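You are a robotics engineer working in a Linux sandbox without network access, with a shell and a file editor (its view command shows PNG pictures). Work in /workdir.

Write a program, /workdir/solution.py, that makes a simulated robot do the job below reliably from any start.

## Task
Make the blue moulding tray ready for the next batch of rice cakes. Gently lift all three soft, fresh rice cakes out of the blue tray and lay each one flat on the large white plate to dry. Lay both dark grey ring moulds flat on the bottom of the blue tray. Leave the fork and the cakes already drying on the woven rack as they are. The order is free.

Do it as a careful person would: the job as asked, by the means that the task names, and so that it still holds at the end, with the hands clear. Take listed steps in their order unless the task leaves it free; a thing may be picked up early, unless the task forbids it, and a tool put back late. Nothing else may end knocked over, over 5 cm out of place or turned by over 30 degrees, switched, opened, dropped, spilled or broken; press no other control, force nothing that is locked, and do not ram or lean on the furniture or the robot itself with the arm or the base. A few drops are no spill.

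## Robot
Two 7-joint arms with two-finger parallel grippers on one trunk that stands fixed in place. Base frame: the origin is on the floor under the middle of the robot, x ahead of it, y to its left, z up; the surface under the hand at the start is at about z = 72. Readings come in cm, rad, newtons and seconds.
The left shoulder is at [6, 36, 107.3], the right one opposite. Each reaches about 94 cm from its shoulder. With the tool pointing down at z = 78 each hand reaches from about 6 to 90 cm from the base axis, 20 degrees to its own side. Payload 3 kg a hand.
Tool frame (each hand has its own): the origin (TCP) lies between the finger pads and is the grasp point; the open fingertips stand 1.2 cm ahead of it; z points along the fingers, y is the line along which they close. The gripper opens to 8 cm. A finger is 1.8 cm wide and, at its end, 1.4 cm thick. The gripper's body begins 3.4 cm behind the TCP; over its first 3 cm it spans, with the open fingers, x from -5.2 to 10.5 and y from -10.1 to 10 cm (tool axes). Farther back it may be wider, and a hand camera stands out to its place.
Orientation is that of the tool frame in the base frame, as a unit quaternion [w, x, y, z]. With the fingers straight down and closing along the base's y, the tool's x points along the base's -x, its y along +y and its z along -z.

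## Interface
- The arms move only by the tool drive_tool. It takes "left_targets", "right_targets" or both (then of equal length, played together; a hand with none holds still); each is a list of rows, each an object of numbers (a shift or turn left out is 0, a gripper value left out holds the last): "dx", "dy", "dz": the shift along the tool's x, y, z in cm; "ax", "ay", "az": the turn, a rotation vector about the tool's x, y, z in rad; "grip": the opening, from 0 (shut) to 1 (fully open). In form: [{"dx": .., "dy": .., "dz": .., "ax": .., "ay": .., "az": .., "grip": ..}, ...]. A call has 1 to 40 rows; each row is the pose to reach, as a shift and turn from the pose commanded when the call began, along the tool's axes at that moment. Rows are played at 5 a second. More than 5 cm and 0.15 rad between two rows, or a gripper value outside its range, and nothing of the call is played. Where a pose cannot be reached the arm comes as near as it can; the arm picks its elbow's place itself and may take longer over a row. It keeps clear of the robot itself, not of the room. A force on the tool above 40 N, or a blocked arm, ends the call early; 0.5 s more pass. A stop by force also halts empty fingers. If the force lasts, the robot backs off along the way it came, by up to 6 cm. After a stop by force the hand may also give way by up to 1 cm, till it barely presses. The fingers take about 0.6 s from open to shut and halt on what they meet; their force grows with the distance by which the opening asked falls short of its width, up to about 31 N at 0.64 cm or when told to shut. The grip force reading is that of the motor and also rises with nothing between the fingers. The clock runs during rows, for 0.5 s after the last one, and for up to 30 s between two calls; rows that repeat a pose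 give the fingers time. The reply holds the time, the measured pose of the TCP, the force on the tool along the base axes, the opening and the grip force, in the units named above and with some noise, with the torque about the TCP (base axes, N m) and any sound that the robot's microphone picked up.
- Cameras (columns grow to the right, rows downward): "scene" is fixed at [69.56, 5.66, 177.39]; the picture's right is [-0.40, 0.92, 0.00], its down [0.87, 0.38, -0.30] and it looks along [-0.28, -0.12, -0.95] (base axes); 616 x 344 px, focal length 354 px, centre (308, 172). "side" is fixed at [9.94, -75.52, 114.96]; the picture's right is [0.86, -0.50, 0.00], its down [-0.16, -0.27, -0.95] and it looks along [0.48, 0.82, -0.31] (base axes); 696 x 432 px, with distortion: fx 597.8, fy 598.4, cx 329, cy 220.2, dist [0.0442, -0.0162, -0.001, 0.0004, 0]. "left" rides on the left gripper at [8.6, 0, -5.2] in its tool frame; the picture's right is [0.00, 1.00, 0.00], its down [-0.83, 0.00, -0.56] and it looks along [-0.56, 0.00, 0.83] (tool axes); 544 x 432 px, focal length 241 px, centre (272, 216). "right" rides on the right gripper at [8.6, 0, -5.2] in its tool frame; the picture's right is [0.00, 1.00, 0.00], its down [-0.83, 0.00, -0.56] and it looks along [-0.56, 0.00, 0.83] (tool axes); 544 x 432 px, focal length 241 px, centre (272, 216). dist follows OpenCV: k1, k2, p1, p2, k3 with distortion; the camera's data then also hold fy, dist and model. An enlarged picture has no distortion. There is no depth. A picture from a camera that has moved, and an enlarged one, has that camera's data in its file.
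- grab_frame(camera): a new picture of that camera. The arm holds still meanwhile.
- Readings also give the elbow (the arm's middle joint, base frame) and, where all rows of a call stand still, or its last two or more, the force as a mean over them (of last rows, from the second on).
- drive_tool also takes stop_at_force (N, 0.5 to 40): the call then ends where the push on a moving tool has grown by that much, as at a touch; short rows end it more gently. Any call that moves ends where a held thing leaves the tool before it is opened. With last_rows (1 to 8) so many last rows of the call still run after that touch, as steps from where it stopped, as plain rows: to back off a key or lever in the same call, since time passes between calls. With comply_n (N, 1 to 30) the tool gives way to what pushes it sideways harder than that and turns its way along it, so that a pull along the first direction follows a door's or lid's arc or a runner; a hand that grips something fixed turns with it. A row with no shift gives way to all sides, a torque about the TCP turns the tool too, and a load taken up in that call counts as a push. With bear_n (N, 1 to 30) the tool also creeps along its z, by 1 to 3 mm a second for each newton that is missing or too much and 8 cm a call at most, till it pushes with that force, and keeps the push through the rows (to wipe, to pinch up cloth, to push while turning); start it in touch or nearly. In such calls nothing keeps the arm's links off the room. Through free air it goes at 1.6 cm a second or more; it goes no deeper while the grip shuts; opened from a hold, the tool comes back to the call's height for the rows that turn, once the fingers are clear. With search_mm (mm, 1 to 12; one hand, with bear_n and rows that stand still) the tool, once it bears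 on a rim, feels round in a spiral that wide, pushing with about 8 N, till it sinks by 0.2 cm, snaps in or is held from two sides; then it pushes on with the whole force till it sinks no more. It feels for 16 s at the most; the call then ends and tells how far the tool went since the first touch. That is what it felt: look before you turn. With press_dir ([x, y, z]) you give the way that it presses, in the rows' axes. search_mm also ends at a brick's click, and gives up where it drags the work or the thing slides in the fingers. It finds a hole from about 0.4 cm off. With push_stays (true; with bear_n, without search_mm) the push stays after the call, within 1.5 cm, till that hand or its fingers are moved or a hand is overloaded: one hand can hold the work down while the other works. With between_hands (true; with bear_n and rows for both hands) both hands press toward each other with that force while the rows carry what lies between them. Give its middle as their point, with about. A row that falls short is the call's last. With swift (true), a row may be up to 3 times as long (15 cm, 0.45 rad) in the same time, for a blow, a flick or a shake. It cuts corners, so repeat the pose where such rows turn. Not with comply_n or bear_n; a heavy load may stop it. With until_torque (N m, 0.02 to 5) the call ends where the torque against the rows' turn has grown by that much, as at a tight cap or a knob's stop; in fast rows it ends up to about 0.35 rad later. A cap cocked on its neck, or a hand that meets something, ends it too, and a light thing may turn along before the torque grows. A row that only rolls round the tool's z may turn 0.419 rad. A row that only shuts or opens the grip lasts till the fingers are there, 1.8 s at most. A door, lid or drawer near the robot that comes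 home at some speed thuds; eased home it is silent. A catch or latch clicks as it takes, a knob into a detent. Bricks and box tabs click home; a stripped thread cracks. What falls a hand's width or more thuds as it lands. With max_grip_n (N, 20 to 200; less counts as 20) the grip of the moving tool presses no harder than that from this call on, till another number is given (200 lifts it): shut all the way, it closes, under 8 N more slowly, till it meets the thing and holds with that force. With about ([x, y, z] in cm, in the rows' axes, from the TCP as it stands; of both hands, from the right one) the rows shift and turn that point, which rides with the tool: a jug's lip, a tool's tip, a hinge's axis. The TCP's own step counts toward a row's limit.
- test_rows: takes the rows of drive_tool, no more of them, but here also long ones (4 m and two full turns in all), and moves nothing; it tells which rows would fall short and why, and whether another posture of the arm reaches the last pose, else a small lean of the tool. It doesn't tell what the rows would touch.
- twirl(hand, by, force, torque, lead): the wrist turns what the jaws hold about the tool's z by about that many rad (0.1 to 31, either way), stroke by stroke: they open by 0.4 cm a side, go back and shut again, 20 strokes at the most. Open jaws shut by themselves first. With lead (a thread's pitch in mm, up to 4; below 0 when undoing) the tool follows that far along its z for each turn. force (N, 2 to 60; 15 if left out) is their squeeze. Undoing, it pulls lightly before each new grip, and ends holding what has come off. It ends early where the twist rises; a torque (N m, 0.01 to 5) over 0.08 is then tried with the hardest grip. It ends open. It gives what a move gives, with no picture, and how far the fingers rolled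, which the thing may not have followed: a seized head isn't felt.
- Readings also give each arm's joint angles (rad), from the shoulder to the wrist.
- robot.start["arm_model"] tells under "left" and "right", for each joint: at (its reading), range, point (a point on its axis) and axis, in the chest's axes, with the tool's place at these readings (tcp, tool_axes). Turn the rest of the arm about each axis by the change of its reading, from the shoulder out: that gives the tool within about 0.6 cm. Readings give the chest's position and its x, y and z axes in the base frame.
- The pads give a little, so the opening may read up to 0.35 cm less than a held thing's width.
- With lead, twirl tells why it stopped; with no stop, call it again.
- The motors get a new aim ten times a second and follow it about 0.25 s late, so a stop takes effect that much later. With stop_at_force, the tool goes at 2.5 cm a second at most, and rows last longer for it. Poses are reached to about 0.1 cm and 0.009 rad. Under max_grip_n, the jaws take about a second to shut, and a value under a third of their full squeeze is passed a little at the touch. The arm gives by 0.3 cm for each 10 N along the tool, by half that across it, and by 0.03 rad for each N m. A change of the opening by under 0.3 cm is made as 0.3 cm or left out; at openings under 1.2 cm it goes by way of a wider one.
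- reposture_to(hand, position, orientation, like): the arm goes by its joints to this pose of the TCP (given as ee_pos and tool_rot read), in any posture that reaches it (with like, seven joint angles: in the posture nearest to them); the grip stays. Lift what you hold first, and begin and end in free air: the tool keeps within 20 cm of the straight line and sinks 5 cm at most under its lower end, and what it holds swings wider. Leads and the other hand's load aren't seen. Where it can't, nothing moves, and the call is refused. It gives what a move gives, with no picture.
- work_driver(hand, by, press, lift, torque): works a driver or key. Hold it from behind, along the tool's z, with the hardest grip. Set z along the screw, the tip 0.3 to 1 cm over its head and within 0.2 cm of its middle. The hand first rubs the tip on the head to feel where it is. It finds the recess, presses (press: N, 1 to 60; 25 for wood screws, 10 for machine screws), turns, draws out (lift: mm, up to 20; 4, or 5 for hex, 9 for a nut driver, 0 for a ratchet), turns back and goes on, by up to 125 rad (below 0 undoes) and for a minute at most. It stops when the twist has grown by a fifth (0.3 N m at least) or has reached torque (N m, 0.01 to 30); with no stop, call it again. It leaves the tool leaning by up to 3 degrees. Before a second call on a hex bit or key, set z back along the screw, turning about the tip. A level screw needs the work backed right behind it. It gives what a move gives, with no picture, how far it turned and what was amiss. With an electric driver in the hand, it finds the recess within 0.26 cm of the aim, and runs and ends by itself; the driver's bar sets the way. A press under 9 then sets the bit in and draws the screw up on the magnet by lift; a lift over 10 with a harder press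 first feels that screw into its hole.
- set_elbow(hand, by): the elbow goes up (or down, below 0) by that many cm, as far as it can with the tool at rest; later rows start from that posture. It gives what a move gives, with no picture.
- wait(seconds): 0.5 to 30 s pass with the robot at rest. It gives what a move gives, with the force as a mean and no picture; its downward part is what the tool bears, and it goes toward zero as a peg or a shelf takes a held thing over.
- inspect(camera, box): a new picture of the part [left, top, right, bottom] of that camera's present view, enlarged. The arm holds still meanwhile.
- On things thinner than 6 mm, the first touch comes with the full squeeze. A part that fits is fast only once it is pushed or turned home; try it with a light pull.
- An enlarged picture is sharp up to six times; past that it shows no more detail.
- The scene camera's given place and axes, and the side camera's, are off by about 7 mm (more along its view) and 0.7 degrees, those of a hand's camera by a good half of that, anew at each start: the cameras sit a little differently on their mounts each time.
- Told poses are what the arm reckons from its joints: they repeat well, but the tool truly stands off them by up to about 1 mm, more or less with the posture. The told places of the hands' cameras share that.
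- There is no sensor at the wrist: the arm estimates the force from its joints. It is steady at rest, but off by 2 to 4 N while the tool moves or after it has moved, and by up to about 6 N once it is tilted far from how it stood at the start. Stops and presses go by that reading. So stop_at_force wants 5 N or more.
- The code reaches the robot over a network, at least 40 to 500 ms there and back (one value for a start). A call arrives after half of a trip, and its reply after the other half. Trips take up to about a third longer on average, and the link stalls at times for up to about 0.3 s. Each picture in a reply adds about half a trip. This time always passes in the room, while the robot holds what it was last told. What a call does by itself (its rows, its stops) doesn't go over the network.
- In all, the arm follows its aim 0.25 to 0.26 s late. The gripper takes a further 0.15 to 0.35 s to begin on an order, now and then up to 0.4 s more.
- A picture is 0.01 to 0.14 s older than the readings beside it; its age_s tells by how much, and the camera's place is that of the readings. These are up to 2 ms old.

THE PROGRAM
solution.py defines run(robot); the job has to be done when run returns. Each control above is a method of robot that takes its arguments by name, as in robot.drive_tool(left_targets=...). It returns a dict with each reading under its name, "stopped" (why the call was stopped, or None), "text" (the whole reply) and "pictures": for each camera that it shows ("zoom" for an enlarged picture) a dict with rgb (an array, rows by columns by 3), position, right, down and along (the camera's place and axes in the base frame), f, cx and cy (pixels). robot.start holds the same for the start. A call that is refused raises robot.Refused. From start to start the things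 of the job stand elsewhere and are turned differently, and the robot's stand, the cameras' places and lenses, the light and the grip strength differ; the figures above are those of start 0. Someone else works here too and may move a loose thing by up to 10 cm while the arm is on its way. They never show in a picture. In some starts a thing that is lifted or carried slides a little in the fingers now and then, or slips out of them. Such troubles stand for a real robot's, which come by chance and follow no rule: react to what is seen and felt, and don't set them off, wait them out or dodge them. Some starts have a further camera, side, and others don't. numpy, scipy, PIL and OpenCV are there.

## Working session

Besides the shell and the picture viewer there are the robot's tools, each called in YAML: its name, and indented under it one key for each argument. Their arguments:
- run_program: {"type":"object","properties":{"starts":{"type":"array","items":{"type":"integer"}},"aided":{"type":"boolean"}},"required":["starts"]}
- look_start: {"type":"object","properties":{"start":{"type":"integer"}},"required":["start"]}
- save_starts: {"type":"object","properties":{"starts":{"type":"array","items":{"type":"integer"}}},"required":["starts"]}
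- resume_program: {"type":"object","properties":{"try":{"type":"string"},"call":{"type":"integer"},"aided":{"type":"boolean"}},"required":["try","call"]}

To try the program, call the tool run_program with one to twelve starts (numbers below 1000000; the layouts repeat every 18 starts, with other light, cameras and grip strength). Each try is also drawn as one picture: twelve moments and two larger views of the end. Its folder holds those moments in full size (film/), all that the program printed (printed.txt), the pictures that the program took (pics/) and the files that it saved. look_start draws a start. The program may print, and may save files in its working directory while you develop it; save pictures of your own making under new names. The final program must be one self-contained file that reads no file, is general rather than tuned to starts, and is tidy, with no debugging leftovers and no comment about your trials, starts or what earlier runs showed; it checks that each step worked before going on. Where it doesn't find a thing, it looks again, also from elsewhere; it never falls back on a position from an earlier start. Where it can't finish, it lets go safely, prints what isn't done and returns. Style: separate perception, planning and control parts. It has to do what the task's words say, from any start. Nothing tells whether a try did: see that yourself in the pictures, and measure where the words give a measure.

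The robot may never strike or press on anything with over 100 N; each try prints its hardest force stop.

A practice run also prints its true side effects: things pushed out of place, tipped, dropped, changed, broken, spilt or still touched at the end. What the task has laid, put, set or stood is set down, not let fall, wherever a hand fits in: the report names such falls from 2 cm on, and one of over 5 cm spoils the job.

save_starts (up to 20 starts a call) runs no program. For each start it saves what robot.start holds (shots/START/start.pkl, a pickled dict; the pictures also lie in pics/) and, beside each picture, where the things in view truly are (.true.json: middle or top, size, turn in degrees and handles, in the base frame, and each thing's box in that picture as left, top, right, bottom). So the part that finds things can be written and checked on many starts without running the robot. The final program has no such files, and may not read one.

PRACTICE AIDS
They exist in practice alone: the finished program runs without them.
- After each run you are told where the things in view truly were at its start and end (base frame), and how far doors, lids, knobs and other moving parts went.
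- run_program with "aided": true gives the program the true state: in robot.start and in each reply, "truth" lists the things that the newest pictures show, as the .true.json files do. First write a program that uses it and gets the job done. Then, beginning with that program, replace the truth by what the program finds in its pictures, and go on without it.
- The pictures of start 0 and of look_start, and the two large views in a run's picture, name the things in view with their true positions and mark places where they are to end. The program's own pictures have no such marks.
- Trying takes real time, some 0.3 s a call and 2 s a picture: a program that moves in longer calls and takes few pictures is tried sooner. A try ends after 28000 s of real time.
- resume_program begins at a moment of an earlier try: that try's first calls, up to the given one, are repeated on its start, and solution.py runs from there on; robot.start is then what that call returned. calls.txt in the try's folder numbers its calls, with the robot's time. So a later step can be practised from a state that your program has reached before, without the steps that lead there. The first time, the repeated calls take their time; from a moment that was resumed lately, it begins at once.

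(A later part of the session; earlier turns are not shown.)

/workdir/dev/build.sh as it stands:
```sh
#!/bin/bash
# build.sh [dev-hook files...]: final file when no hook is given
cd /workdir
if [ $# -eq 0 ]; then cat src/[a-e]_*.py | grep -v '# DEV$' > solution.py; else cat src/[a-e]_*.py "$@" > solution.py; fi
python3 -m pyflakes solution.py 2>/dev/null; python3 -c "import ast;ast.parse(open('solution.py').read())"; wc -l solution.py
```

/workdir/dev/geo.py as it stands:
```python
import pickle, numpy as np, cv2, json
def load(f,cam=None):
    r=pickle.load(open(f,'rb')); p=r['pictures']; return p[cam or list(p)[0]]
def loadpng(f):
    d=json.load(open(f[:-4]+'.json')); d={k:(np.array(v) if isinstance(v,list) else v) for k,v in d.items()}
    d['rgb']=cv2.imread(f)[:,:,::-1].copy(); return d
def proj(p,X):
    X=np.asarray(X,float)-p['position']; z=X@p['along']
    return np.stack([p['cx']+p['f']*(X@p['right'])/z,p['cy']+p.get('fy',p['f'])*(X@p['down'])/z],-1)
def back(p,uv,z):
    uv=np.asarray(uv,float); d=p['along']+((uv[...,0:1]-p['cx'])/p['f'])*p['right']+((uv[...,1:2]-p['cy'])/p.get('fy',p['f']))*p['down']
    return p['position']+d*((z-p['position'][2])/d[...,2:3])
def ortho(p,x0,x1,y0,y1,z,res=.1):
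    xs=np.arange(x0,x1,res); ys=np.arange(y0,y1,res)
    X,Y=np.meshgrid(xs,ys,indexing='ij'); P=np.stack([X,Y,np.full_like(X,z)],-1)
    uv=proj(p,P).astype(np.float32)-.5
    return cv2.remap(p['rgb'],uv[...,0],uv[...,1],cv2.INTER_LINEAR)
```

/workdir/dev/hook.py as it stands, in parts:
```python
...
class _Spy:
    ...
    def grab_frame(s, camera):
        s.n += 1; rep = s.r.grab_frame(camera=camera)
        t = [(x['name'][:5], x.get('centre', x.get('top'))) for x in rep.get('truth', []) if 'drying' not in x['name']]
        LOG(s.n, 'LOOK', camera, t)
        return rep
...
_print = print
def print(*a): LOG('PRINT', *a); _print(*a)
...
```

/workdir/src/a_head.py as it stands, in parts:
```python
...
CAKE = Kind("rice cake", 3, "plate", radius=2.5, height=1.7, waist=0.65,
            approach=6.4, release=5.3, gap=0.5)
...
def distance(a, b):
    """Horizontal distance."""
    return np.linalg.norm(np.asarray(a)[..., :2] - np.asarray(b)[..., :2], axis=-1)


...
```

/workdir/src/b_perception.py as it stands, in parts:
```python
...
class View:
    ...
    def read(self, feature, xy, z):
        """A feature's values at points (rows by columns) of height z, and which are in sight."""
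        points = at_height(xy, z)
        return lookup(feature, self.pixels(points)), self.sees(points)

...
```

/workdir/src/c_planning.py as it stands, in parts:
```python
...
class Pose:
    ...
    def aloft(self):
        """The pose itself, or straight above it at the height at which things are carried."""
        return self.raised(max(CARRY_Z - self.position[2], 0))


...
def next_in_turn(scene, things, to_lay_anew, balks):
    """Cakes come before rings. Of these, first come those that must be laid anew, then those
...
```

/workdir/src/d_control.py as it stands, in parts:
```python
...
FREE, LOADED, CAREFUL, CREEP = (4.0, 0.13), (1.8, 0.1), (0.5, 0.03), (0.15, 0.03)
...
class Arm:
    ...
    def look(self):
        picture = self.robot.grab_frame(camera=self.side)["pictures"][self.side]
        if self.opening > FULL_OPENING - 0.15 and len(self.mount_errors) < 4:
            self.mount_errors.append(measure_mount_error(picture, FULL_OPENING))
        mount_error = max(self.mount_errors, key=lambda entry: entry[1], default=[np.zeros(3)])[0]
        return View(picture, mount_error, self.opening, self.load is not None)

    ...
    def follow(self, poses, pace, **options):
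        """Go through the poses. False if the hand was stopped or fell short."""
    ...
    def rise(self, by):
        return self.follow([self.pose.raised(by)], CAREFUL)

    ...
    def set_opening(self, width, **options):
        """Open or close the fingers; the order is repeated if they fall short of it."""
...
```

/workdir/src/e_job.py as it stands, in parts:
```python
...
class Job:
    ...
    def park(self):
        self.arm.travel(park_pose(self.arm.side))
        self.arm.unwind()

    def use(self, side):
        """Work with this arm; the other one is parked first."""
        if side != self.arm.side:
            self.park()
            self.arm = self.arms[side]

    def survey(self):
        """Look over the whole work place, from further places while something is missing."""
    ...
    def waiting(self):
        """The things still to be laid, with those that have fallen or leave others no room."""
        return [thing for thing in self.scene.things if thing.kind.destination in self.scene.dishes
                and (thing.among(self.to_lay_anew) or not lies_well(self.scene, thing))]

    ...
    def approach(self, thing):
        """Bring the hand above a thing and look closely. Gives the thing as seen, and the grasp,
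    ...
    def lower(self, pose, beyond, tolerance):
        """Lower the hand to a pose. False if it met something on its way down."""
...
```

```bash
cd /workdir; grep -h RESULT runs/008_*/log.txt | cut -c1-200; python3 - <<'E'
import glob,re,collections
W=[]
for f in sorted(glob.glob('runs/0[12]*_start*/log.txt')):
    L=open(f).read().split('\n')
    for i,l in enumerate(L):
        if l.startswith('NCC'):
            j=i
            ws=[]
            while j>0 and len(ws)<4:
                j-=1
                m=re.search(r' w ([\d.]+) ([\d.]+)',L[j])
                if m: ws.append((float(m[1]),float(m[2])))
            if ws: W.append((f.split('/')[1],l,ws[::-1]))
print(len(W))
c=collections.Counter(round(w[2][-1][0],2) for w in W); print(sorted(c.items()))
c=collections.Counter(round(w[2][-1][1],1) for w in W); print(sorted(c.items()))
for w in W:
    m=re.search(r'\[\s*(-?\d+)\s+(-?\d+)\]',w[1])
    if m and abs(int(m[1]))+abs(int(m[2]))>1: print(w)
E
sed -n 1,400p runs/004_start0/printed.txt | grep -A1 lifted | cut -c1-130
```

```text
RESULT w 4.35 4.14 angles [-0.15 -0.    0.  ] z-tcp -0.6 off [0.29 0.04] sag -0.5 -0.55 -0.72 top 1.1 1.1 [73.4, -8.2, 73.5]
RESULT w 4.15 4.25 angles [ 2.1 -0.   0. ] z-tcp -0.56 off [-0.1  0.1] sag -0.22 -0.21 -0.22 top 1.0 1.1 [73.1, -14.6, 73.4]
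RESULT w 4.55 4.57 angles [-0.6  0.1  0. ] z-tcp -0.68 off [0.03 0.01] sag -0.59 -6.6 -6.2 top 1.1 1.1 [73.3, -8.2, 73.5]
RESULT w 4.15 4.11 angles [-0.15 -0.    0.  ] z-tcp -0.57 off [-0.07 -0.15] sag -0.28 -0.33 -0.35 top 1.1 1.1 [75.0, -5.4, 73.6]
RESULT w 4.55 4.49 angles [ 2.1 -0.   0. ] z-tcp -0.54 off [0.07 0.24] sag -0.28 -0.35 -0.38 top 1.0 1.1 [75.3, -11.9, 73.5]
RESULT w 4.35 4.38 angles [-0.6 -0.1  0. ] z-tcp -0.68 off [0.13 0.08] sag -0.41 -4.33 -6.08 top 1.2 1.1 [75.3, -12.0, 73.5]
RESULT w 4.35 4.4 angles [-0.15 -0.    0.  ] z-tcp -0.53 off [0.39 0.13] sag -0.58 -0.72 -0.8 top 1.1 1.1 [72.8, -8.3, 73.4]
RESULT w 4.15 4.0 angles [ 2.1 -0.   0. ] z-tcp -0.55 off [0.01 0.13] sag -0.12 -0.17 -0.17 top 1.0 1.1 [72.5, -14.7, 73.4]
RESULT w 4.55 4.59 angles [-0.6  0.1  0. ] z-tcp -0.63 off [ 0.11 -0.01] sag -0.78 -6.7 -6.17 top 1.1 1.1 [72.8, -8.4, 73.4]
RESULT w 4.55 4.62 angles [ 0. -0.  0.] z-tcp -0.63 off [0.18 0.06] sag -0.79 -0.82 -0.81 top 1.1 1.1 [73.3, -4.9, 73.4]
RESULT w 4.35 4.31 angles [ 2.1 -0.   0. ] z-tcp -0.61 off [-0.12  0.01] sag -0.27 -0.23 -0.24 top 1.0 1.1 [78.9, -8.2, 73.5]
RESULT w 4.15 3.98 angles [ 2.55 -0.1   0.  ] z-tcp -0.69 off [-0.03  0.02] sag -0.35 -0.43 -0.4 top 1.1 1.1 [79.1, -1.5, 73.5]
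RESULT w 4.55 4.52 angles [-0.15 -0.    0.  ] z-tcp -0.47 off [0.61 0.1 ] sag -0.57 -0.6 -0.77 top 1.1 1.1 [68.1, -12.3, 73.4]
RESULT w 4.35 4.39 angles [ 2.1 -0.   0. ] z-tcp -0.5 off [-0.17  0.34] sag -0.35 -0.43 -0.43 top 1.0 1.1 [68.0, -18.3, 73.4]
RESULT w 4.15 4.12 angles [-0.6  0.1  0. ] z-tcp -0.58 off [ 0.35 -0.11] sag -0.4 -0.52 -0.46 top 1.1 1.1 [73.8, -14.9, 73.5]
RESULT w 4.55 4.6 angles [-0.15 -0.    0.  ] z-tcp -0.53 off [0.34 0.25] sag -0.73 -6.74 -6.88 top 1.1 1.1 [40.9, -14.4, 73.0]
RESULT w 4.35 4.25 angles [ 0.15 -0.    0.  ] z-tcp -0.56 off [0.35 0.29] sag -0.29 -0.47 -0.44 top 1.1 1.1 [72.8, -9.6, 73.5]
RESULT w 4.15 4.13 angles [ 2.1 -0.   0. ] z-tcp -0.54 off [-0.04  0.08] sag -0.21 -0.23 -0.26 top 1.0 1.1 [72.4, -16.3, 73.4]
RESULT w 4.35 4.2 angles [-1.05 -0.    0.  ] z-tcp -0.59 off [-0.06 -0.13] sag -0.32 -0.41 -0.47 top 1.1 1.1 [75.8, -5.0, 73.6]
RESULT w 4.15 4.08 angles [ 0.75 -0.    0.  ] z-tcp -0.63 off [-0.13 -0.07] sag -0.23 -0.25 -0.21 top 1.1 1.1 [75.7, -11.5, 73.5]
RESULT w 4.55 4.56 angles [ 1.35 -0.1   0.  ] z-tcp -0.65 off [-0.17 -0.13] sag -1.56 None None top 1.1 1.1 [33.5, -18.2, 73.2]
RESULT w 4.55 4.4 angles [-0.15 -0.    0.  ] z-tcp -0.54 off [0.39 0.01] sag -0.57 -0.6 -0.69 top 1.1 1.2 [74.8, -6.6, 73.4]
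RESULT w 4.35 4.15 angles [ 2.1 -0.   0. ] z-tcp -0.53 off [-0.03  0.02] sag -0.27 -0.29 -0.34 top 1.0 1.1 [74.5, -12.9, 73.4]
RESULT w 4.15 4.15 angles [-0.6  0.1  0. ] z-tcp -0.62 off [ 0.13 -0.11] sag -0.36 -0.44 -0.41 top 1.1 1.2 [80.2, -9.7, 73.5]
151
[(3.54, 1), (3.63, 1), (3.89, 7), (3.9, 5), (3.91, 8), (3.92, 12), (3.93, 3), (3.95, 2), (3.98, 1), (4.0, 10), (4.01, 7), (4.02, 6), (4.03, 18), (4.04, 3), (4.05, 4), (4.06, 9), (4.07, 4), (4.08, 2), (4.09, 5), (4.1, 20), (4.11, 2), (4.12, 10), (4.13, 7), (4.14, 4)]
[(0.0, 20), (0.1, 39), (0.2, 19), (0.3, 25), (0.4, 15), (0.5, 10), (0.6, 11), (0.7, 6), (0.8, 2), (0.9, 1), (1.0, 2), (1.2, 1)]
('010_start36', 'NCC 0.94 [-3  0]', [(6.39, 0.1), (4.12, 0.0), (4.12, 0.0), (4.12, 0.3)])
('010_start36', 'NCC 0.97 [-2  0]', [(6.39, 0.1), (4.12, 0.6), (4.12, 0.1), (4.12, 0.5)])
('010_start36', 'NCC 0.82 [-2  0]', [(6.39, 0.1), (4.12, 0.5), (4.12, 0.5), (4.12, 0.1)])
('010_start37', 'NCC 0.95 [-3  0]', [(6.4, 0.1), (4.1, 0.3), (4.1, 0.2), (4.1, 0.2)])
('010_start37', 'NCC 0.96 [-2  0]', [(6.4, 0.1), (4.1, 0.4), (4.1, 0.4), (4.1, 0.1)])
('010_start37', 'NCC 0.84 [-3  0]', [(6.4, 0.1), (4.1, 1.0), (4.1, 0.2), (4.1, 0.1)])
('010_start38', 'NCC 0.93 [-3  0]', [(6.41, 0.1), (4.12, 0.3), (4.09, 0.3), (4.09, 0.0)])
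('010_start38', 'NCC 0.88 [-3  0]', [(6.41, 0.1), (4.09, 0.6), (4.09, 0.3), (4.09, 0.1)])
('010_start39', 'NCC 0.96 [-2  0]', [(6.4, 0.1), (4.12, 0.5), (4.1, 0.5), (4.1, 0.1)])
('010_start39', 'NCC 0.84 [-3 -1]', [(6.4, 0.0), (4.12, 0.8), (4.1, 0.5), (4.1, 0.9)])
('010_start40', 'NCC 0.93 [-15  -1]', [(6.4, 0.0), (4.05, 0.1), (4.05, 0.0), (4.05, 0.1)])
('010_start40', 'NCC 0.94 [-2  0]', [(6.35, 0.0), (4.06, 0.1), (4.05, 0.1), (4.05, 0.1)])
('010_start40', 'NCC 0.9 [-3  0]', [(6.37, 0.0), (4.06, 0.9), (4.06, 0.3), (4.06, 0.8)])
('010_start41', 'NCC 0.94 [-3  0]', [(6.4, 0.1), (4.1, 0.0), (4.1, 0.3), (4.1, 0.4)])
('011_start42', 'NCC 0.95 [-2  0]', [(4.6, 0.0), (4.06, 0.8), (4.02, 0.1), (4.02, 0.5)])
('011_start42', 'NCC 0.96 [-2  0]', [(4.56, 0.2), (3.98, 0.4), (3.98, 0.2), (3.98, 0.4)])
('011_start43', 'NCC 0.93 [-4  0]', [(4.58, 0.0), (4.1, 0.1), (4.1, 0.5), (4.1, 0.6)])
('011_start44', 'NCC 0.93 [-2  0]', [(4.6, 0.3), (4.12, 0.3), (4.12, 0.1), (4.12, 0.6)])
('011_start44', 'NCC 0.97 [-2  0]', [(4.51, 0.2), (3.92, 0.0), (4.01, 0.4), (4.01, 0.7)])
('011_start44', 'NCC 0.93 [-2  0]', [(4.6, 0.1), (4.12, 0.2), (4.12, 0.2), (4.12, 0.0)])
('011_start45', 'NCC 0.92 [-2  0]', [(4.54, 0.0), (3.95, 0.5), (3.95, 0.7), (3.92, 0.2)])
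('011_start45', 'NCC 0.92 [-3  0]', [(4.51, 0.0), (4.03, 0.1), (4.0, 0.2), (4.0, 0.0)])
('011_start46', 'NCC 0.92 [-2  0]', [(4.6, 0.1), (4.03, 0.2), (4.03, 0.9), (4.03, 0.1)])
('011_start46', 'NCC 0.9 [-2  0]', [(4.6, 0.1), (3.91, 0.2), (4.03, 0.0), (4.03, 0.3)])
('011_start47', 'NCC 0.93 [-2  0]', [(4.59, 0.1), (4.02, 1.2), (4.02, 0.3), (4.02, 0.1)])
('011_start47', 'NCC 0.91 [-4  0]', [(4.62, 0.1), (4.11, 0.2), (4.11, 0.2), (4.11, 0.2)])
('011_start59', 'NCC 0.94 [-2  0]', [(4.52, 0.3), (4.01, 0.1), (4.01, 0.1), (4.01, 0.3)])
('011_start59', 'NCC 0.84 [-3  0]', [(4.61, 0.1), (4.01, 0.6), (4.01, 0.0), (4.01, 0.5)])
('012_start48', 'NCC 0.95 [-2  0]', [(4.64, 0.0), (3.95, 0.1), (3.91, 0.1), (3.91, 0.5)])
('012_start48', 'NCC 0.9 [-3  0]', [(4.67, 0.0), (4.07, 0.1), (4.07, 0.3), (4.07, 0.4)])
('012_start49', 'NCC 0.92 [-16   1]', [(4.51, 0.5), (4.12, 0.1), (4.12, 0.1), (4.12, 0.1)])
('012_start49', 'NCC 0.94 [-2  0]', [(4.61, 0.1), (4.09, 0.4), (4.09, 0.8), (4.09, 0.3)])
('012_start49', 'NCC 0.93 [-3  0]', [(4.58, 0.1), (4.12, 0.1), (4.12, 0.4), (4.12, 0.1)])
('012_start49', 'NCC 0.94 [-3  0]', [(4.5, 0.1), (4.1, 0.1), (4.1, 0.1), (4.1, 1.0)])
('012_start50', 'NCC 0.92 [-2  0]', [(4.6, 0.1), (4.0, 0.8), (4.0, 0.5), (4.0, 0.3)])
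('012_start50', 'NCC 0.91 [-2  0]', [(4.52, 0.1), (4.04, 1.0), (4.0, 0.2), (4.0, 0.6)])
('012_start50', 'NCC 0.93 [-3  0]', [(4.52, 0.2), (4.0, 0.6), (4.0, 0.1), (4.0, 0.3)])
('012_start51', 'NCC 0.92 [-2  0]', [(4.6, 0.1), (4.03, 0.5), (4.03, 0.2), (4.03, 0.6)])
('012_start51', 'NCC 0.92 [-3  0]', [(4.6, 0.3), (4.0, 0.2), (4.0, 0.7), (4.0, 0.4)])
('012_start52', 'NCC 0.94 [-2  0]', [(4.53, 0.2), (4.05, 0.7), (4.02, 0.3), (4.02, 0.2)])
('012_start52', 'NCC 0.91 [-3  0]', [(4.62, 0.0), (4.02, 0.1), (4.02, 0.4), (4.02, 0.6)])
('012_start53', 'NCC 0.93 [-2  0]', [(4.59, 0.3), (4.11, 0.0), (4.11, 0.0), (4.11, 0.4)])
('016_start54', 'NCC 0.93 [-2  0]', [(4.61, 0.0), (4.03, 0.6), (4.03, 0.4), (4.03, 0.4)])
('016_start54', 'NCC 0.87 [-2  0]', [(4.61, 0.3), (4.0, 0.2), (4.0, 0.0), (4.0, 0.1)])
('016_start54', 'NCC 0.86 [-2  0]', [(4.61, 0.1), (4.0, 0.6), (4.0, 0.4), (4.0, 0.3)])
('016_start55', 'NCC 0.85 [-2  0]', [(4.51, 0.3), (4.13, 0.5), (4.13, 0.3), (4.13, 0.2)])
('016_start55', 'NCC 0.92 [-1 -1]', [(4.61, 0.1), (4.1, 0.2), (4.1, 0.3), (4.1, 0.5)])
('016_start56', 'NCC 0.96 [-2  0]', [(4.52, 0.1), (3.95, 0.4), (3.95, 0.5), (3.95, 0.1)])
('016_start56', 'NCC 0.88 [-12   0]', [(4.6, 0.4), (3.91, 0.4), (4.07, 0.0), (4.07, 0.1)])
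('016_start56', 'NCC 0.54 [-21 -12]', [(4.6, 0.0), (4.1, 0.5), (4.07, 0.5), (4.07, 0.0)])
('016_start56', 'NCC 0.91 [-2  0]', [(4.6, 0.1), (4.1, 0.5), (4.1, 0.2), (4.1, 0.3)])
('016_start57', 'NCC 0.94 [-2  0]', [(4.61, 0.0), (4.03, 0.9), (4.03, 0.5), (4.03, 0.1)])
('016_start57', 'NCC 0.78 [-12   2]', [(4.61, 0.5), (4.1, 0.3), (4.1, 0.0), (4.1, 0.1)])
('016_start57', 'NCC 0.85 [-3  0]', [(4.61, 0.1), (4.14, 0.3), (4.14, 0.1), (4.1, 0.3)])
('016_start57', 'NCC 0.81 [-23   1]', [(4.5, 0.2), (4.1, 0.3), (4.1, 0.1), (4.1, 0.0)])
('016_start57', 'NCC 0.94 [-14  -5]', [(4.61, 0.2), (4.1, 0.2), (4.1, 0.0), (4.1, 0.0)])
('016_start57', 'NCC 0.8 [-12   1]', [(4.61, 0.0), (4.1, 0.2), (4.1, 0.0), (4.1, 0.1)])
('016_start57', 'NCC 0.92 [-11   0]', [(4.61, 0.3), (4.1, 0.1), (4.1, 0.0), (4.1, 0.0)])
('016_start58', 'NCC 0.97 [-2  0]', [(4.51, 0.1), (3.94, 0.7), (3.93, 0.1), (3.93, 0.3)])
('016_start58', 'NCC 0.86 [-5  0]', [(4.6, 0.1), (4.12, 0.7), (4.12, 0.9), (4.12, 0.2)])
('016_start58', 'NCC 0.54 [-10  -2]', [(4.6, 0.1), (4.11, 0.4), (4.09, 0.2), (4.09, 0.1)])
('016_start58', 'NCC 0.93 [-4  0]', [(4.6, 0.1), (4.14, 0.4), (4.14, 0.0), (4.14, 0.1)])
('016_start60', 'NCC 0.9 [-2  0]', [(4.61, 0.2), (4.13, 0.8), (4.13, 0.1), (4.13, 0.2)])
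('016_start60', 'NCC 0.91 [-3  0]', [(4.61, 0.0), (4.1, 0.2), (4.1, 0.0), (4.1, 0.0)])
('016_start60', 'NCC 0.93 [-15   1]', [(4.37, 0.2), (4.06, 0.6), (4.06, 0.1), (4.06, 0.1)])
('016_start60', 'NCC 0.94 [-3  0]', [(4.58, 1.0), (4.15, 0.4), (4.06, 0.1), (4.06, 0.1)])
('019_start49', 'NCC 0.94 [-2  0]', [(4.5, 0.2), (4.02, 0.3), (4.03, 1.1), (4.03, 0.5)])
('019_start49', 'NCC 0.93 [-2  0]', [(4.58, 0.0), (4.0, 0.6), (4.0, 0.5), (4.0, 0.7)])
('019_start49', 'NCC 0.95 [-2  0]', [(4.51, 0.1), (4.04, 0.1), (4.04, 0.3), (4.04, 0.5)])
('019_start58', 'NCC 0.97 [-2  0]', [(4.5, 0.5), (3.92, 0.1), (3.9, 0.4), (3.9, 0.0)])
('019_start58', 'NCC 0.91 [-2  0]', [(4.51, 0.2), (3.92, 0.1), (3.92, 0.1), (3.92, 0.5)])
('019_start58', 'NCC 0.88 [-14   1]', [(3.83, 0.9), (3.83, 0.1), (4.04, 0.0), (4.04, 0.1)])
('019_start58', 'NCC 0.3 [-29  -6]', [(4.04, 0.3), (3.55, 0.5), (3.54, 0.0), (3.54, 0.0)])
('019_start58', 'NCC 0.92 [-2  0]', [(4.51, 0.3), (3.92, 0.6), (3.92, 0.1), (3.92, 0.2)])
('019_start61', 'NCC 0.93 [-2  0]', [(4.52, 0.4), (3.93, 0.7), (3.93, 0.2), (3.93, 0.0)])
('020_start61', 'NCC 0.92 [-2  0]', [(4.52, 0.4), (3.93, 0.1), (3.93, 0.2), (3.93, 0.7)])
('020_start61', 'NCC 0.94 [-2  0]', [(4.52, 0.2), (3.93, 0.3), (3.89, 0.3), (3.89, 0.0)])
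('020_start62', 'NCC 0.94 [-2  0]', [(4.5, 0.5), (3.92, 0.1), (3.92, 0.3), (3.9, 0.1)])
('020_start62', 'NCC 0.96 [-2  0]', [(4.53, 0.9), (3.98, 1.1), (3.95, 0.1), (3.95, 0.3)])
('020_start63', 'NCC 0.93 [-2  0]', [(4.5, 0.3), (3.92, 0.4), (3.91, 0.7), (3.91, 0.2)])
('020_start64', 'NCC 0.88 [-9  1]', [(4.5, 0.4), (4.03, 0.1), (4.03, 0.0), (4.03, 0.7)])
('020_start64', 'NCC 0.89 [-8 -1]', [(4.4, 0.0), (3.69, 0.2), (4.0, 0.1), (4.0, 0.1)])
('020_start64', 'NCC 0.93 [-2  0]', [(4.5, 0.2), (4.03, 0.2), (4.03, 0.1), (4.03, 0.1)])
('020_start64', 'NCC 0.9 [-2  0]', [(4.5, 0.5), (4.03, 0.1), (4.03, 0.4), (4.03, 0.0)])
('022_start65', 'NCC 0.93 [-2  0]', [(4.5, 0.0), (4.01, 1.1), (4.01, 0.2), (4.01, 0.3)])
('022_start66', 'NCC 0.95 [-2  0]', [(4.5, 0.2), (3.92, 0.1), (3.91, 0.0), (3.91, 0.3)])
('022_start66', 'NCC 0.9 [-2  0]', [(4.5, 0.4), (3.92, 0.2), (3.91, 0.2), (3.91, 0.0)])
('022_start67', 'NCC 0.92 [-2  0]', [(4.51, 0.1), (3.92, 0.3), (3.92, 0.3), (3.92, 1.0)])
('022_start68', 'NCC 0.95 [-2  0]', [(4.51, 0.2), (3.83, 0.9), (4.03, 0.5), (4.03, 0.2)])
('022_start68', 'NCC 0.93 [-2  0]', [(4.51, 0.0), (3.83, 0.6), (4.03, 0.2), (4.03, 0.1)])
('022_start69', 'NCC 0.91 [-2  0]', [(4.51, 0.5), (3.92, 0.3), (3.9, 0.2), (3.9, 0.2)])
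('022_start69', 'NCC 0.92 [-2  0]', [(4.5, 0.1), (3.9, 0.2), (3.9, 0.1), (3.9, 0.2)])
('022_start70', 'NCC 0.96 [-2  0]', [(4.51, 0.4), (3.75, 0.4), (4.07, 0.3), (4.07, 0.3)])
('022_start71', 'NCC 0.93 [-2  0]', [(4.49, 0.4), (3.92, 0.4), (3.92, 0.2), (3.92, 0.1)])
('022_start71', 'NCC 0.94 [-2  0]', [(4.49, 0.2), (3.92, 0.2), (3.92, 0.7), (3.92, 0.6)])
('022_start77', 'NCC 0.9 [-2  0]', [(4.5, 0.1), (3.84, 0.5), (4.02, 0.3), (4.02, 0.6)])
   lifted t 10.1 p [38.71, 5.09, 75.25] F [-0.1, -0.9, 1.6] w 4.9 ff 0.1 None
      ([38.7, 5.1, 73.0], 74.1, [[41.2, 5.0, 72.7], [37.7, 7.5, 73.2], [36.1, 5.0, 72.8], [38.5, 2.6, 73.3]])
--
   lifted t 17.4 p [38.63, 5.05, 75.15] F [-0.9, -0.3, -1.2] w 4.71 ff 0.1 None
      ([38.7, 5.1, 73.0], 74.1, [[41.2, 5.0, 72.7], [37.7, 7.5, 73.2], [36.1, 5.0, 72.8], [38.6, 2.7, 73.0]])
--
   lifted t 23.5 p [38.73, 5.11, 75.18] F [1.0, -1.8, -1.5] w 4.6 ff 0.0 None
      ([38.7, 5.1, 73.0], 74.1, [[41.2, 5.0, 72.7], [37.7, 7.5, 73.1], [36.1, 5.0, 72.8], [38.5, 2.8, 73.0]])
--
   lifted t 29.6 p [38.67, 5.1, 75.15] F [0.2, -1.4, -0.9] w 4.41 ff 0.3 None
      ([38.7, 5.1, 74.0], 75.1, [[39.9, 2.9, 73.9], [40.8, 6.1, 73.6], [37.1, 7.1, 74.0], [37.1, 2.9, 74.0]])
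--
   lifted t 45.1 p [39.41, -5.14, 75.19] F [-0.9, -0.9, -2.2] w 4.83 ff 0.1 None
      ([39.4, -5.2, 73.0], 74.1, [[41.7, -6.5, 72.8], [40.1, -2.9, 72.4], [36.9, -5.0, 72.7], [38.2, -7.4, 72.8]])
--
   lifted t 51.1 p [39.44, -5.23, 75.17] F [0.2, 0.4, -2.1] w 4.64 ff 0.0 None
      ([39.4, -5.2, 73.0], 74.1, [[41.7, -6.5, 72.8], [40.1, -2.9, 72.4], [36.9, -4.9, 72.7], [38.2, -7.3, 72.8]])
--
   lifted t 61.6 p [39.39, -5.22, 75.16] F [-1.2, -0.4, -0.9] w 4.52 ff 0.1 None
      ([39.4, -5.2, 73.0], 74.1, [[41.7, -6.5, 72.8], [40.1, -2.9, 72.6], [37.0, -4.9, 72.7], [38.2, -7.3, 72.8]])
--
   lifted t 85.5 p [33.19, -3.21, 75.03] F [0.7, 0.8, 0.2] w 4.71 ff 0.2 None
      ([33.2, -3.2, 73.7], 74.9, [[34.9, -1.2, 73.8], [31.8, -1.0, 73.7], [31.2, -4.4, 73.4], [34.7, -5.2, 73.2]])
--
   lifted t 92.1 p [33.31, -3.23, 75.15] F [0.5, 0.7, -0.1] w 4.41 ff 0.1 None
      ([33.3, -3.2, 74.1], 75.1, [[34.8, -5.2, 74.1], [35.0, -1.2, 73.7], [31.8, -1.0, 74.1], [31.2, -4.4, 73.6]])
```

```bash
cd /workdir; cp -r src src_v3; cat > dev/exp_dent.py <<'E'

def _run(robot):
    job = Job(robot); job.use('right'); arm = job.arm; r = robot.r
    def cake_truth(xy):
        rep = r.grab_frame(camera='right')
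        c = min((t for t in rep['truth'] if t['name'] == 'fresh rice cake'), key=lambda t: distance(t['centre'], xy))
        return {k: v for k, v in c.items() if k not in ('name', 'box')}
    job.survey()
    things = [t for t in job.waiting() if t.kind is CAKE and t.support == 'tray']
    thing = next_in_turn(job.scene, things, [], [])
    thing, pose = job.approach(thing)
    arm.set_opening(CAKE.approach); job.lower(pose, 0.7, 0.6)
    _print('before', cake_truth(pose.position))
    for w in WIDTHS:
        arm.set_opening(w)
        rs = [r.wait(seconds=0.5) for _ in range(6)]
        _print(w, 'read', rs[-1]['right_width'], 'force', [x['right_finger_force'] for x in rs])
        r.grab_frame(camera='right')
    _print('held', cake_truth(pose.position))
    arm.set_opening(6.4); r.wait(seconds=2)
    _print('after', cake_truth(pose.position))
    arm.rise(3); arm.follow([arm.pose.aloft()], LOADED); arm.set_opening(8); arm.look(); job.park()
WIDTHS = [4.8, 4.4, 4.05, 3.7, 3.35, 3.0]
E
dev/build.sh dev/hook.py dev/exp_dent.py
```

```text
1333 solution.py
```

run_program:
  starts: [91]
  aided: true

```text
start 91: the program ran to its end; ended at 91 s after 69 calls; force stops 0; side effects: none; picture: runs/025_start91/film.png
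truly, at the start (base frame, cm): fresh rice cake middle [33.3, -13.2, 73.0]; dinner plate middle [75.1, -11.8, 73.5], turned 4.0 degrees; fresh rice cake middle [39.4, -15.2, 73.0]; fresh rice cake middle [38.7, -4.9, 73.0]; ring mould middle [53.8, -2.3, 72.6], turned 61.0 degrees; blue tray top [33.8, -8.0, 72.3], turned -89.0 degrees; ring mould middle [74.9, 10.2, 72.8], turned -97.0 degrees; drying rice cake middle [62.0, 18.6, 72.7], turned 154.0 degrees; drying rice cake middle [67.4, 18.7, 72.8], turned -113.0 degrees; drying rice cake middle [62.1, 24.2, 72.7], turned -110.0 degrees; drying rice cake middle [67.3, 23.9, 72.8], turned -97.0 degrees; drying rice cake middle [55.7, 18.1, 72.7], turned 67.0 degrees; drying rice cake middle [55.6, 24.0, 72.7], turned -154.0 degrees; drying rice cake middle [72.7, 18.7, 72.8], turned 64.0 degrees; drying rice cake middle [62.0, 29.6, 72.7], turned -11.0 degrees; drying rice cake middle [67.3, 29.2, 72.8], turned 6.0 degrees
truly, at the end (base frame, cm): fresh rice cake middle [33.3, -13.2, 73.0]; dinner plate middle [75.1, -11.8, 73.5], turned 4.0 degrees; fresh rice cake middle [39.4, -15.2, 73.0]; fresh rice cake middle [38.7, -4.9, 73.0]; ring mould middle [53.8, -2.3, 72.6], turned 61.0 degrees; blue tray top [33.8, -8.0, 72.3], turned -89.0 degrees; ring mould middle [74.9, 10.2, 72.8], turned -97.0 degrees; drying rice cake middle [61.7, 48.3, 72.8], turned 67.0 degrees; drying rice cake middle [57.3, 42.5, 72.7], turned -69.0 degrees; drying rice cake middle [62.9, 42.7, 72.7], turned -148.0 degrees; drying rice cake middle [55.4, 48.3, 72.7], turned 142.0 degrees; drying rice cake middle [67.1, 48.1, 72.7], turned 179.0 degrees; drying rice cake middle [68.1, 42.0, 72.8], turned -69.0 degrees; drying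 rice cake middle [62.4, 36.7, 72.7], turned -29.0 degrees; drying rice cake middle [56.4, 36.4, 72.7], turned 97.0 degrees; drying rice cake middle [50.9, 42.8, 72.7], turned -121.0 degrees
before {'centre': [38.7, -4.9, 73.0], 'corners': [[41.2, -5.0, 72.7], [37.7, -2.5, 73.2], [36.1, -5.0, 72.8], [38.5, -7.4, 73.3]], 'top_z': 74.1}
4.8 read 4.79 force [0.0, 0.0, 0.0, 0.0, 0.1, 0.0]
4.4 read 4.34 force [0.1, 0.2, 0.2, 0.1, 0.6, 0.2]
4.05 read 3.95 force [0.1, 0.6, 0.1, 0.0, 0.4, 0.4]
3.7 read 3.67 force [0.0, 0.6, 0.8, 0.8, 0.1, 0.5]
3.35 read 3.29 force [0.2, 1.0, 0.0, 0.2, 0.5, 0.2]
3.0 read 2.9 force [0.7, 0.1, 0.9, 0.7, 0.6, 0.0]
held {'centre': [38.7, -4.9, 73.0], 'corners': [[40.9, -3.9, 72.8], [36.7, -3.5, 72.3], [36.6, -6.4, 73.3], [40.2, -6.6, 72.3]], 'top_z': 74.1}
after {'centre': [38.7, -4.9, 73.0], 'corners': [[40.8, -3.9, 72.8], [36.7, -3.5, 72.3], [36.7, -6.5, 73.3], [39.8, -7.0, 72.7]], 'top_z': 74.1}
```

```bash
cd /workdir; python3 - <<'E'
import cv2,numpy as np,glob
fs=sorted(glob.glob('runs/025_start91/pics/*_right.png'))[3:]
print(fs)
ims=[]
for f in fs:
    im=cv2.imread(f)
    crop=im[220:410,150:400] if f!=fs[0] and f!=fs[-1] else im[130:320,150:400]
    crop=cv2.resize(crop,None,fx=1.6,fy=1.6); cv2.putText(crop,f.split('/')[-1][:3],(5,20),0,0.6,(0,255,255),2); ims.append(crop)
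while len(ims)%4: ims.append(ims[0]*0)
cv2.imwrite('/tmp/o.png',np.vstack([np.hstack(ims[i:i+4]) for i in range(0,len(ims),4)]))
E
```

```text
['runs/025_start91/pics/009_right.png', 'runs/025_start91/pics/015_right.png', 'runs/025_start91/pics/025_right.png', 'runs/025_start91/pics/034_right.png', 'runs/025_start91/pics/044_right.png', 'runs/025_start91/pics/053_right.png', 'runs/025_start91/pics/063_right.png', 'runs/025_start91/pics/072_right.png', 'runs/025_start91/pics/073_right.png', 'runs/025_start91/pics/077_right.png', 'runs/025_start91/pics/082_right.png']
```

View /tmp/o.png

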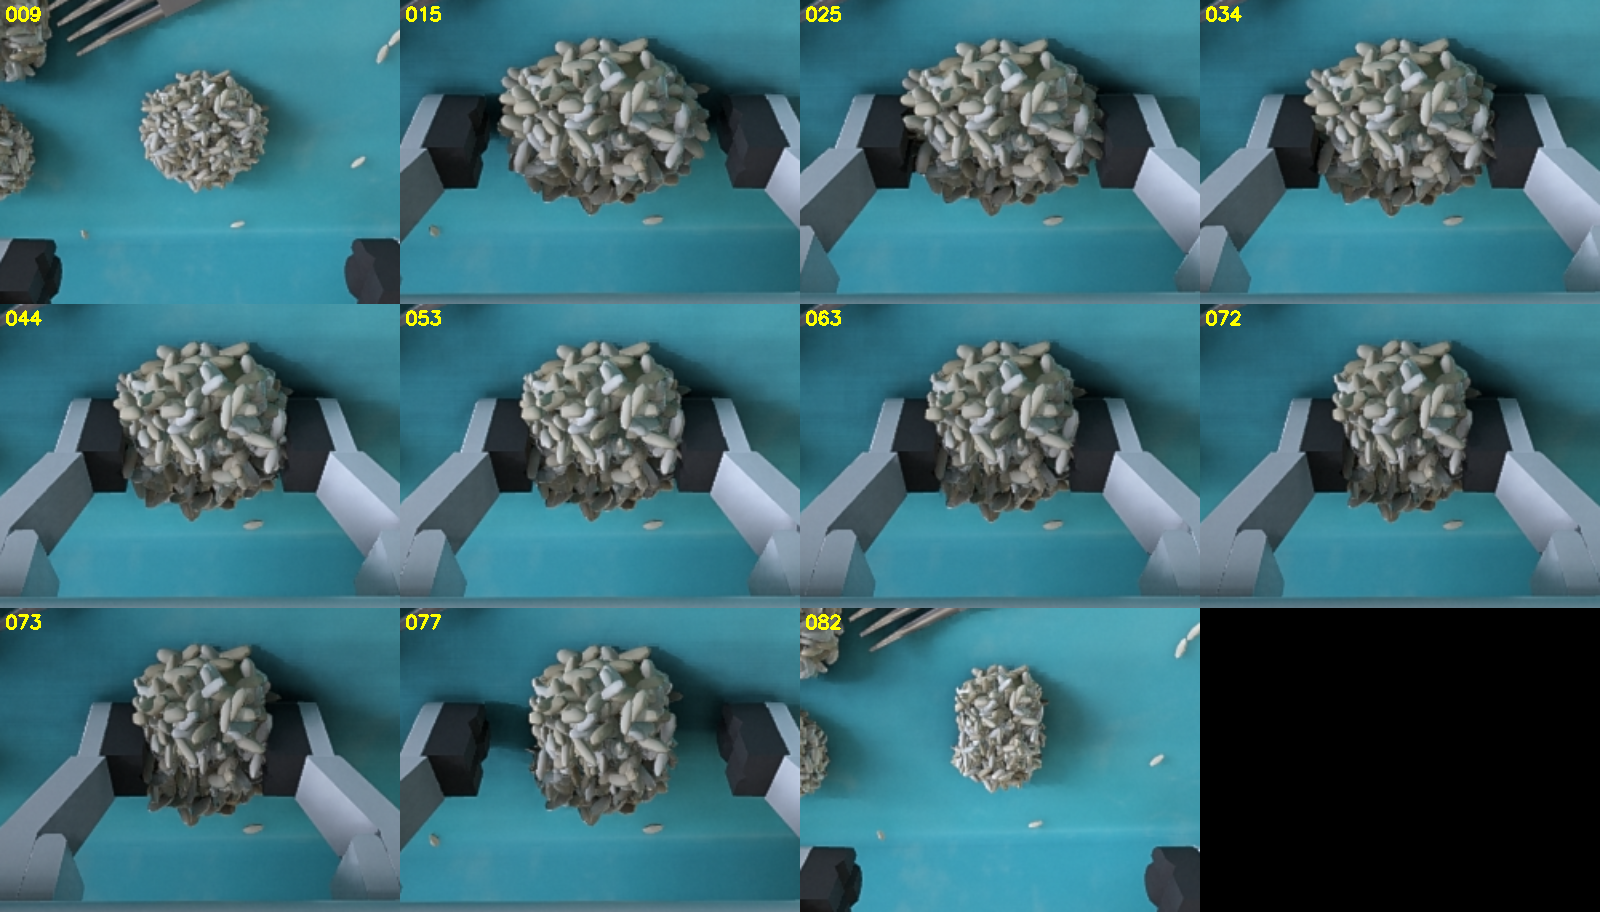

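```bash
cd /workdir; dev/build.sh dev/hook.py; cat dev/tr.py; cat dev/sum.py; cat dev/rp.py
```

```text
1310 solution.py
"""trace: python3 dev/tr.py RUN START [from to]"""
import sys,re,ast,glob
d=glob.glob(f'runs/{sys.argv[1]}_start{sys.argv[2]}')[0]
lo,hi=(int(sys.argv[3]),int(sys.argv[4])) if len(sys.argv)>3 else (0,9999)
n=0; last={}
for l in open(d+'/log.txt').read().split('\n'):
    m=re.match(r'(\d+) ',l)
    if m: n=int(m.group(1))
    show=lo<=n<=hi
    if ' LOOK ' in l:
        t=ast.literal_eval(l[l.index('['):]); cur=[(a,tuple(b)) for a,b in t if a[:4] in('fres','ring','dinn','fork') or (a=='blue ' and b[2]<73)]
        new=[(a[:2],b) for a,b in cur if not any(a==x and max(abs(p-q) for p,q in zip(b,y))<0.35 for x,y in last)]
        last=list(last)+cur if not isinstance(last,dict) else cur
        last=last[-40:]
        if show and new: print(n,'LOOK',*['%s%s'%(a,list(b)) for a,b in new])
    elif not show: continue
    elif l.startswith('PRINT'): print(n,l)
    elif 'read_scene' in l: print(n,'scene',' '.join('%s/%s%s%s'%(a[:3],b[:2],re.sub(r'\s+',' ',c),e) for a,b,c,e in re.findall(r"\('(\w+)', '(\w+)', '(.*?)', ([\d.]+)\)",l) if not (a=='ring' and b=='rack' and '-r' not in sys.argv)))
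    elif 'observe' in l: print(n,re.sub(r"['\s]+",' ',l))
    elif l.startswith(('grain','NCC','tray_stays')): print(n,l)
    elif 'plate_stays' in l: print(n,l[:24])
    elif "'stop_at_force': 5" in l or 'stopped' in l: print(re.sub(r" t .*?\} "," down ",l)[:95], 'STOP' if 'stopped' in l else '')
import sys,glob,re
for d in sorted(glob.glob(f'runs/{sys.argv[1]}_start*'), key=lambda s:int(s.split('start')[1])):
    L=open(d+'/log.txt').read().split('\n'); print('==',d,'layout',int(d.split('start')[1])%18)
    out=[]; 
    for i,l in enumerate(L):
        if l.startswith('PRINT') or 'Error' in l: out.append('\n   '+l[:160]+'\n  ')
        elif l.startswith('NCC'): out.append(l)
        elif l.startswith('grain'): out.append('g'+l[6:])
        elif l.startswith('tray_stays'): out.append('T'+l[10:])
        elif 'plate_stays' in l: out.append('P'+('1' if 'True' in l[:30] else '0'))
        elif '40 N' in l: out.append('SPIKE@'+l.split()[0])
        elif 'stopped' in l and 'changed by as much' not in l: out.append('STOP@'+l.split()[0]+l[l.index('stopped'):][:90])
        elif "'stop_at_force': 5" in l:
            m=re.search(r"\} \[(.*?)\] \[(.*?)\]",l); p=m.group(1).split(','); a=[float(x) for x in m.group(2).split()]
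            out.append('| z%s%s'%(p[2].strip(), ' a%s'%a[1:] if max(map(abs,a[1:]))>0.02 else '')+('t' if 'stopped' in l else ''))
    print('  ',' '.join(out))
"""replay helpers: the looks of a run with their readings"""
import sys,glob,re,ast,os; sys.path.insert(0,'/workdir/dev')
import geo,numpy as np
def LOG(*a): pass
exec(''.join(open(f).read() for f in sorted(glob.glob('/workdir/src/[a-e]_*.py'))))
np.set_printoptions(precision=2,suppress=True,linewidth=200)
def looks(d):
    fs=[f for f in sorted(glob.glob(d+'/pics/*.png')) if not os.path.basename(f).startswith('000')]
    L=open(d+'/log.txt').read().split('\n'); w={'l':8.,'r':8.}; out=[]; me={}
    for i,l in enumerate(L):
        m=re.match(r'\d+ t [\d.]+ ([lr]) .* w ([\d.]+) ',l)
        if m: w[m.group(1)]=float(m.group(2))
        m=re.match(r'(\d+) LOOK (\w+) (.*)',l)
        if m:
            h=m.group(2)[0]
            mm=re.search(r'measure_mount_error \(array\(\[(.*?)\]\), np.float64\((.*?)\)',L[i+1])
            if mm: me.setdefault(h,[]).append((float(mm.group(2)),[float(x) for x in mm.group(1).split(',')]))
            out.append(dict(n=int(m.group(1)),side=m.group(2),w=w[h],truth=ast.literal_eval(m.group(3)),me=np.array(max(me[h])[1]),nxt=L[i+1:i+4]))
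    assert len(out)==len(fs),(d,len(out),len(fs))
    for o,f in zip(out,fs):
        o['f']=f; o['z']=geo.loadpng(f)['position'][2]
    return out
def view(o): return View(geo.loadpng(o['f']),o['me'],o['w'],o['w']<6.1)
```

run_program:
  starts: [81,91,94]
  aided: true

```text
start 81: the program ran to its end; ended at 258 s after 132 calls; force stops 0; side effects: none; picture: runs/026_start81/film.png
truly, at the start (base frame, cm): fresh rice cake middle [33.3, -3.2, 73.0]; dinner plate middle [69.7, -4.9, 73.4], turned -76.0 degrees; fresh rice cake middle [39.4, -5.2, 73.0]; fresh rice cake middle [38.7, 5.1, 73.0]; ring mould middle [58.4, 19.2, 72.6], turned -161.0 degrees; blue tray top [33.9, 2.0, 72.3], turned -89.0 degrees; ring mould middle [75.0, 19.3, 72.8], turned -147.0 degrees; drying rice cake middle [55.7, 28.1, 72.7], turned 67.0 degrees; drying rice cake middle [62.0, 28.6, 72.7], turned 154.0 degrees; drying rice cake middle [55.6, 34.0, 72.7], turned -154.0 degrees; drying rice cake middle [62.1, 34.2, 72.7], turned -110.0 degrees; drying rice cake middle [67.4, 28.7, 72.8], turned -113.0 degrees; drying rice cake middle [49.4, 29.3, 72.7], turned -82.0 degrees; drying rice cake middle [67.3, 33.9, 72.8], turned -97.0 degrees; drying rice cake middle [49.2, 35.1, 72.7], turned 144.0 degrees; drying rice cake middle [62.0, 39.6, 72.7], turned -11.0 degrees
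truly, at the end (base frame, cm): fresh rice cake middle [67.8, -1.7, 73.4]; dinner plate middle [69.7, -4.9, 73.4], turned -76.0 degrees; fresh rice cake middle [67.8, -7.9, 73.4]; fresh rice cake middle [73.6, -4.8, 73.5]; ring mould middle [38.6, 6.8, 72.9], turned 164.0 degrees; blue tray top [33.8, 2.0, 72.3], turned -89.0 degrees; ring mould middle [33.5, -7.4, 72.9], turned 162.0 degrees; drying rice cake middle [62.4, 46.7, 72.7], turned -29.0 degrees; drying rice cake middle [56.4, 46.4, 72.7], turned 97.0 degrees; drying rice cake middle [62.0, 39.6, 72.7], turned -11.0 degrees; drying rice cake middle [55.3, 40.2, 72.7], turned -164.0 degrees; drying rice cake middle [67.8, 46.8, 72.7], turned -161.0 degrees; drying rice cake middle [57.3, 52.5, 72.7], turned -69.0 degrees; drying rice cake middle [62.9, 52.7, 72.7], turned -148.0 degrees; drying rice cake middle [67.3, 39.2, 72.8], turned 6.0 degrees; drying rice cake middle [50.0, 46.6, 72.8], turned 173.0 degrees
Done: the cakes lie on the plate and the rings in the tray.

start 91: the program ran to its end; ended at 288 s after 137 calls; force stops 0; side effects: none; picture: runs/026_start91/film.png
truly, at the start (base frame, cm): fresh rice cake middle [33.3, -13.2, 73.0]; dinner plate middle [75.1, -11.8, 73.5], turned 4.0 degrees; fresh rice cake middle [39.4, -15.2, 73.0]; fresh rice cake middle [38.7, -4.9, 73.0]; ring mould middle [53.8, -2.3, 72.6], turned 61.0 degrees; blue tray top [33.8, -8.0, 72.3], turned -89.0 degrees; ring mould middle [74.9, 10.2, 72.8], turned -97.0 degrees; drying rice cake middle [62.0, 18.6, 72.7], turned 154.0 degrees; drying rice cake middle [67.4, 18.7, 72.8], turned -113.0 degrees; drying rice cake middle [62.1, 24.2, 72.7], turned -110.0 degrees; drying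 rice cake middle [67.3, 23.9, 72.8], turned -97.0 degrees; drying rice cake middle [55.7, 18.1, 72.7], turned 67.0 degrees; drying rice cake middle [55.6, 24.0, 72.7], turned -154.0 degrees; drying rice cake middle [72.7, 18.7, 72.8], turned 64.0 degrees; drying rice cake middle [62.0, 29.6, 72.7], turned -11.0 degrees; drying rice cake middle [67.3, 29.2, 72.8], turned 6.0 degrees
truly, at the end (base frame, cm): fresh rice cake middle [84.1, -4.6, 73.4]; dinner plate middle [80.7, -5.4, 73.4], turned 0.0 degrees; fresh rice cake middle [79.4, -9.6, 73.5]; fresh rice cake middle [78.0, -3.0, 73.6]; ring mould middle [38.2, -2.9, 72.9], turned 60.0 degrees; blue tray top [33.8, -8.0, 72.3], turned -89.0 degrees; ring mould middle [33.2, -17.7, 72.9], turned -106.0 degrees; drying rice cake middle [61.7, 48.3, 72.8], turned 67.0 degrees; drying rice cake middle [57.3, 42.5, 72.7], turned -69.0 degrees; drying rice cake middle [62.9, 42.7, 72.7], turned -148.0 degrees; drying rice cake middle [55.4, 48.3, 72.7], turned 142.0 degrees; drying rice cake middle [67.1, 48.1, 72.7], turned 179.0 degrees; drying rice cake middle [68.1, 42.0, 72.8], turned -69.0 degrees; drying rice cake middle [62.4, 36.7, 72.7], turned -29.0 degrees; drying rice cake middle [56.4, 36.4, 72.7], turned 97.0 degrees; drying rice cake middle [50.9, 42.8, 72.7], turned -121.0 degrees
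Done: the cakes lie on the plate and the rings in the tray.

start 94: the program ran to its end; ended at 266 s after 133 calls; force stops 0; side effects: none; picture: runs/026_start94/film.png
truly, at the start (base frame, cm): fresh rice cake middle [38.3, -3.2, 73.0]; dinner plate middle [76.9, -5.1, 73.4], turned -105.0 degrees; fresh rice cake middle [44.4, -5.2, 73.0]; fresh rice cake middle [43.7, 5.1, 73.0]; ring mould middle [59.6, 18.1, 72.6], turned -129.0 degrees; blue tray top [38.9, 2.0, 72.3], turned -89.0 degrees; ring mould middle [77.4, 18.0, 72.6], turned -71.0 degrees; drying rice cake middle [60.7, 28.1, 72.7], turned 67.0 degrees; drying rice cake middle [67.0, 28.6, 72.7], turned 154.0 degrees; drying rice cake middle [60.6, 34.0, 72.7], turned -154.0 degrees; drying rice cake middle [54.4, 29.3, 72.7], turned -82.0 degrees; drying rice cake middle [67.1, 34.2, 72.7], turned -110.0 degrees; drying rice cake middle [72.4, 28.7, 72.8], turned -113.0 degrees; drying rice cake middle [54.2, 35.0, 72.7], turned 144.0 degrees; drying rice cake middle [72.3, 33.9, 72.8], turned -97.0 degrees; drying rice cake middle [60.3, 40.2, 72.7], turned -164.0 degrees
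truly, at the end (base frame, cm): fresh rice cake middle [79.2, -7.7, 73.5]; dinner plate middle [76.9, -5.1, 73.4], turned -105.0 degrees; fresh rice cake middle [72.6, -6.1, 73.4]; fresh rice cake middle [76.6, -1.0, 73.5]; ring mould middle [43.7, -2.9, 72.9], turned -138.0 degrees; blue tray top [39.0, 2.1, 72.3], turned -89.0 degrees; ring mould middle [43.7, 7.1, 72.9], turned -71.0 degrees; drying rice cake middle [61.4, 46.4, 72.7], turned 97.0 degrees; drying rice cake middle [55.0, 46.6, 72.8], turned 173.0 degrees; drying rice cake middle [60.3, 40.2, 72.7], turned -164.0 degrees; drying rice cake middle [54.1, 40.9, 72.7], turned -48.0 degrees; drying rice cake middle [67.4, 46.7, 72.7], turned -29.0 degrees; drying rice cake middle [62.3, 52.5, 72.7], turned -69.0 degrees; drying rice cake middle [67.0, 39.6, 72.7], turned -11.0 degrees; drying rice cake middle [55.9, 52.8, 72.7], turned -121.0 degrees; drying rice cake middle [60.6, 34.0, 72.7], turned -154.0 degrees
Done: the cakes lie on the plate and the rings in the tray.
```

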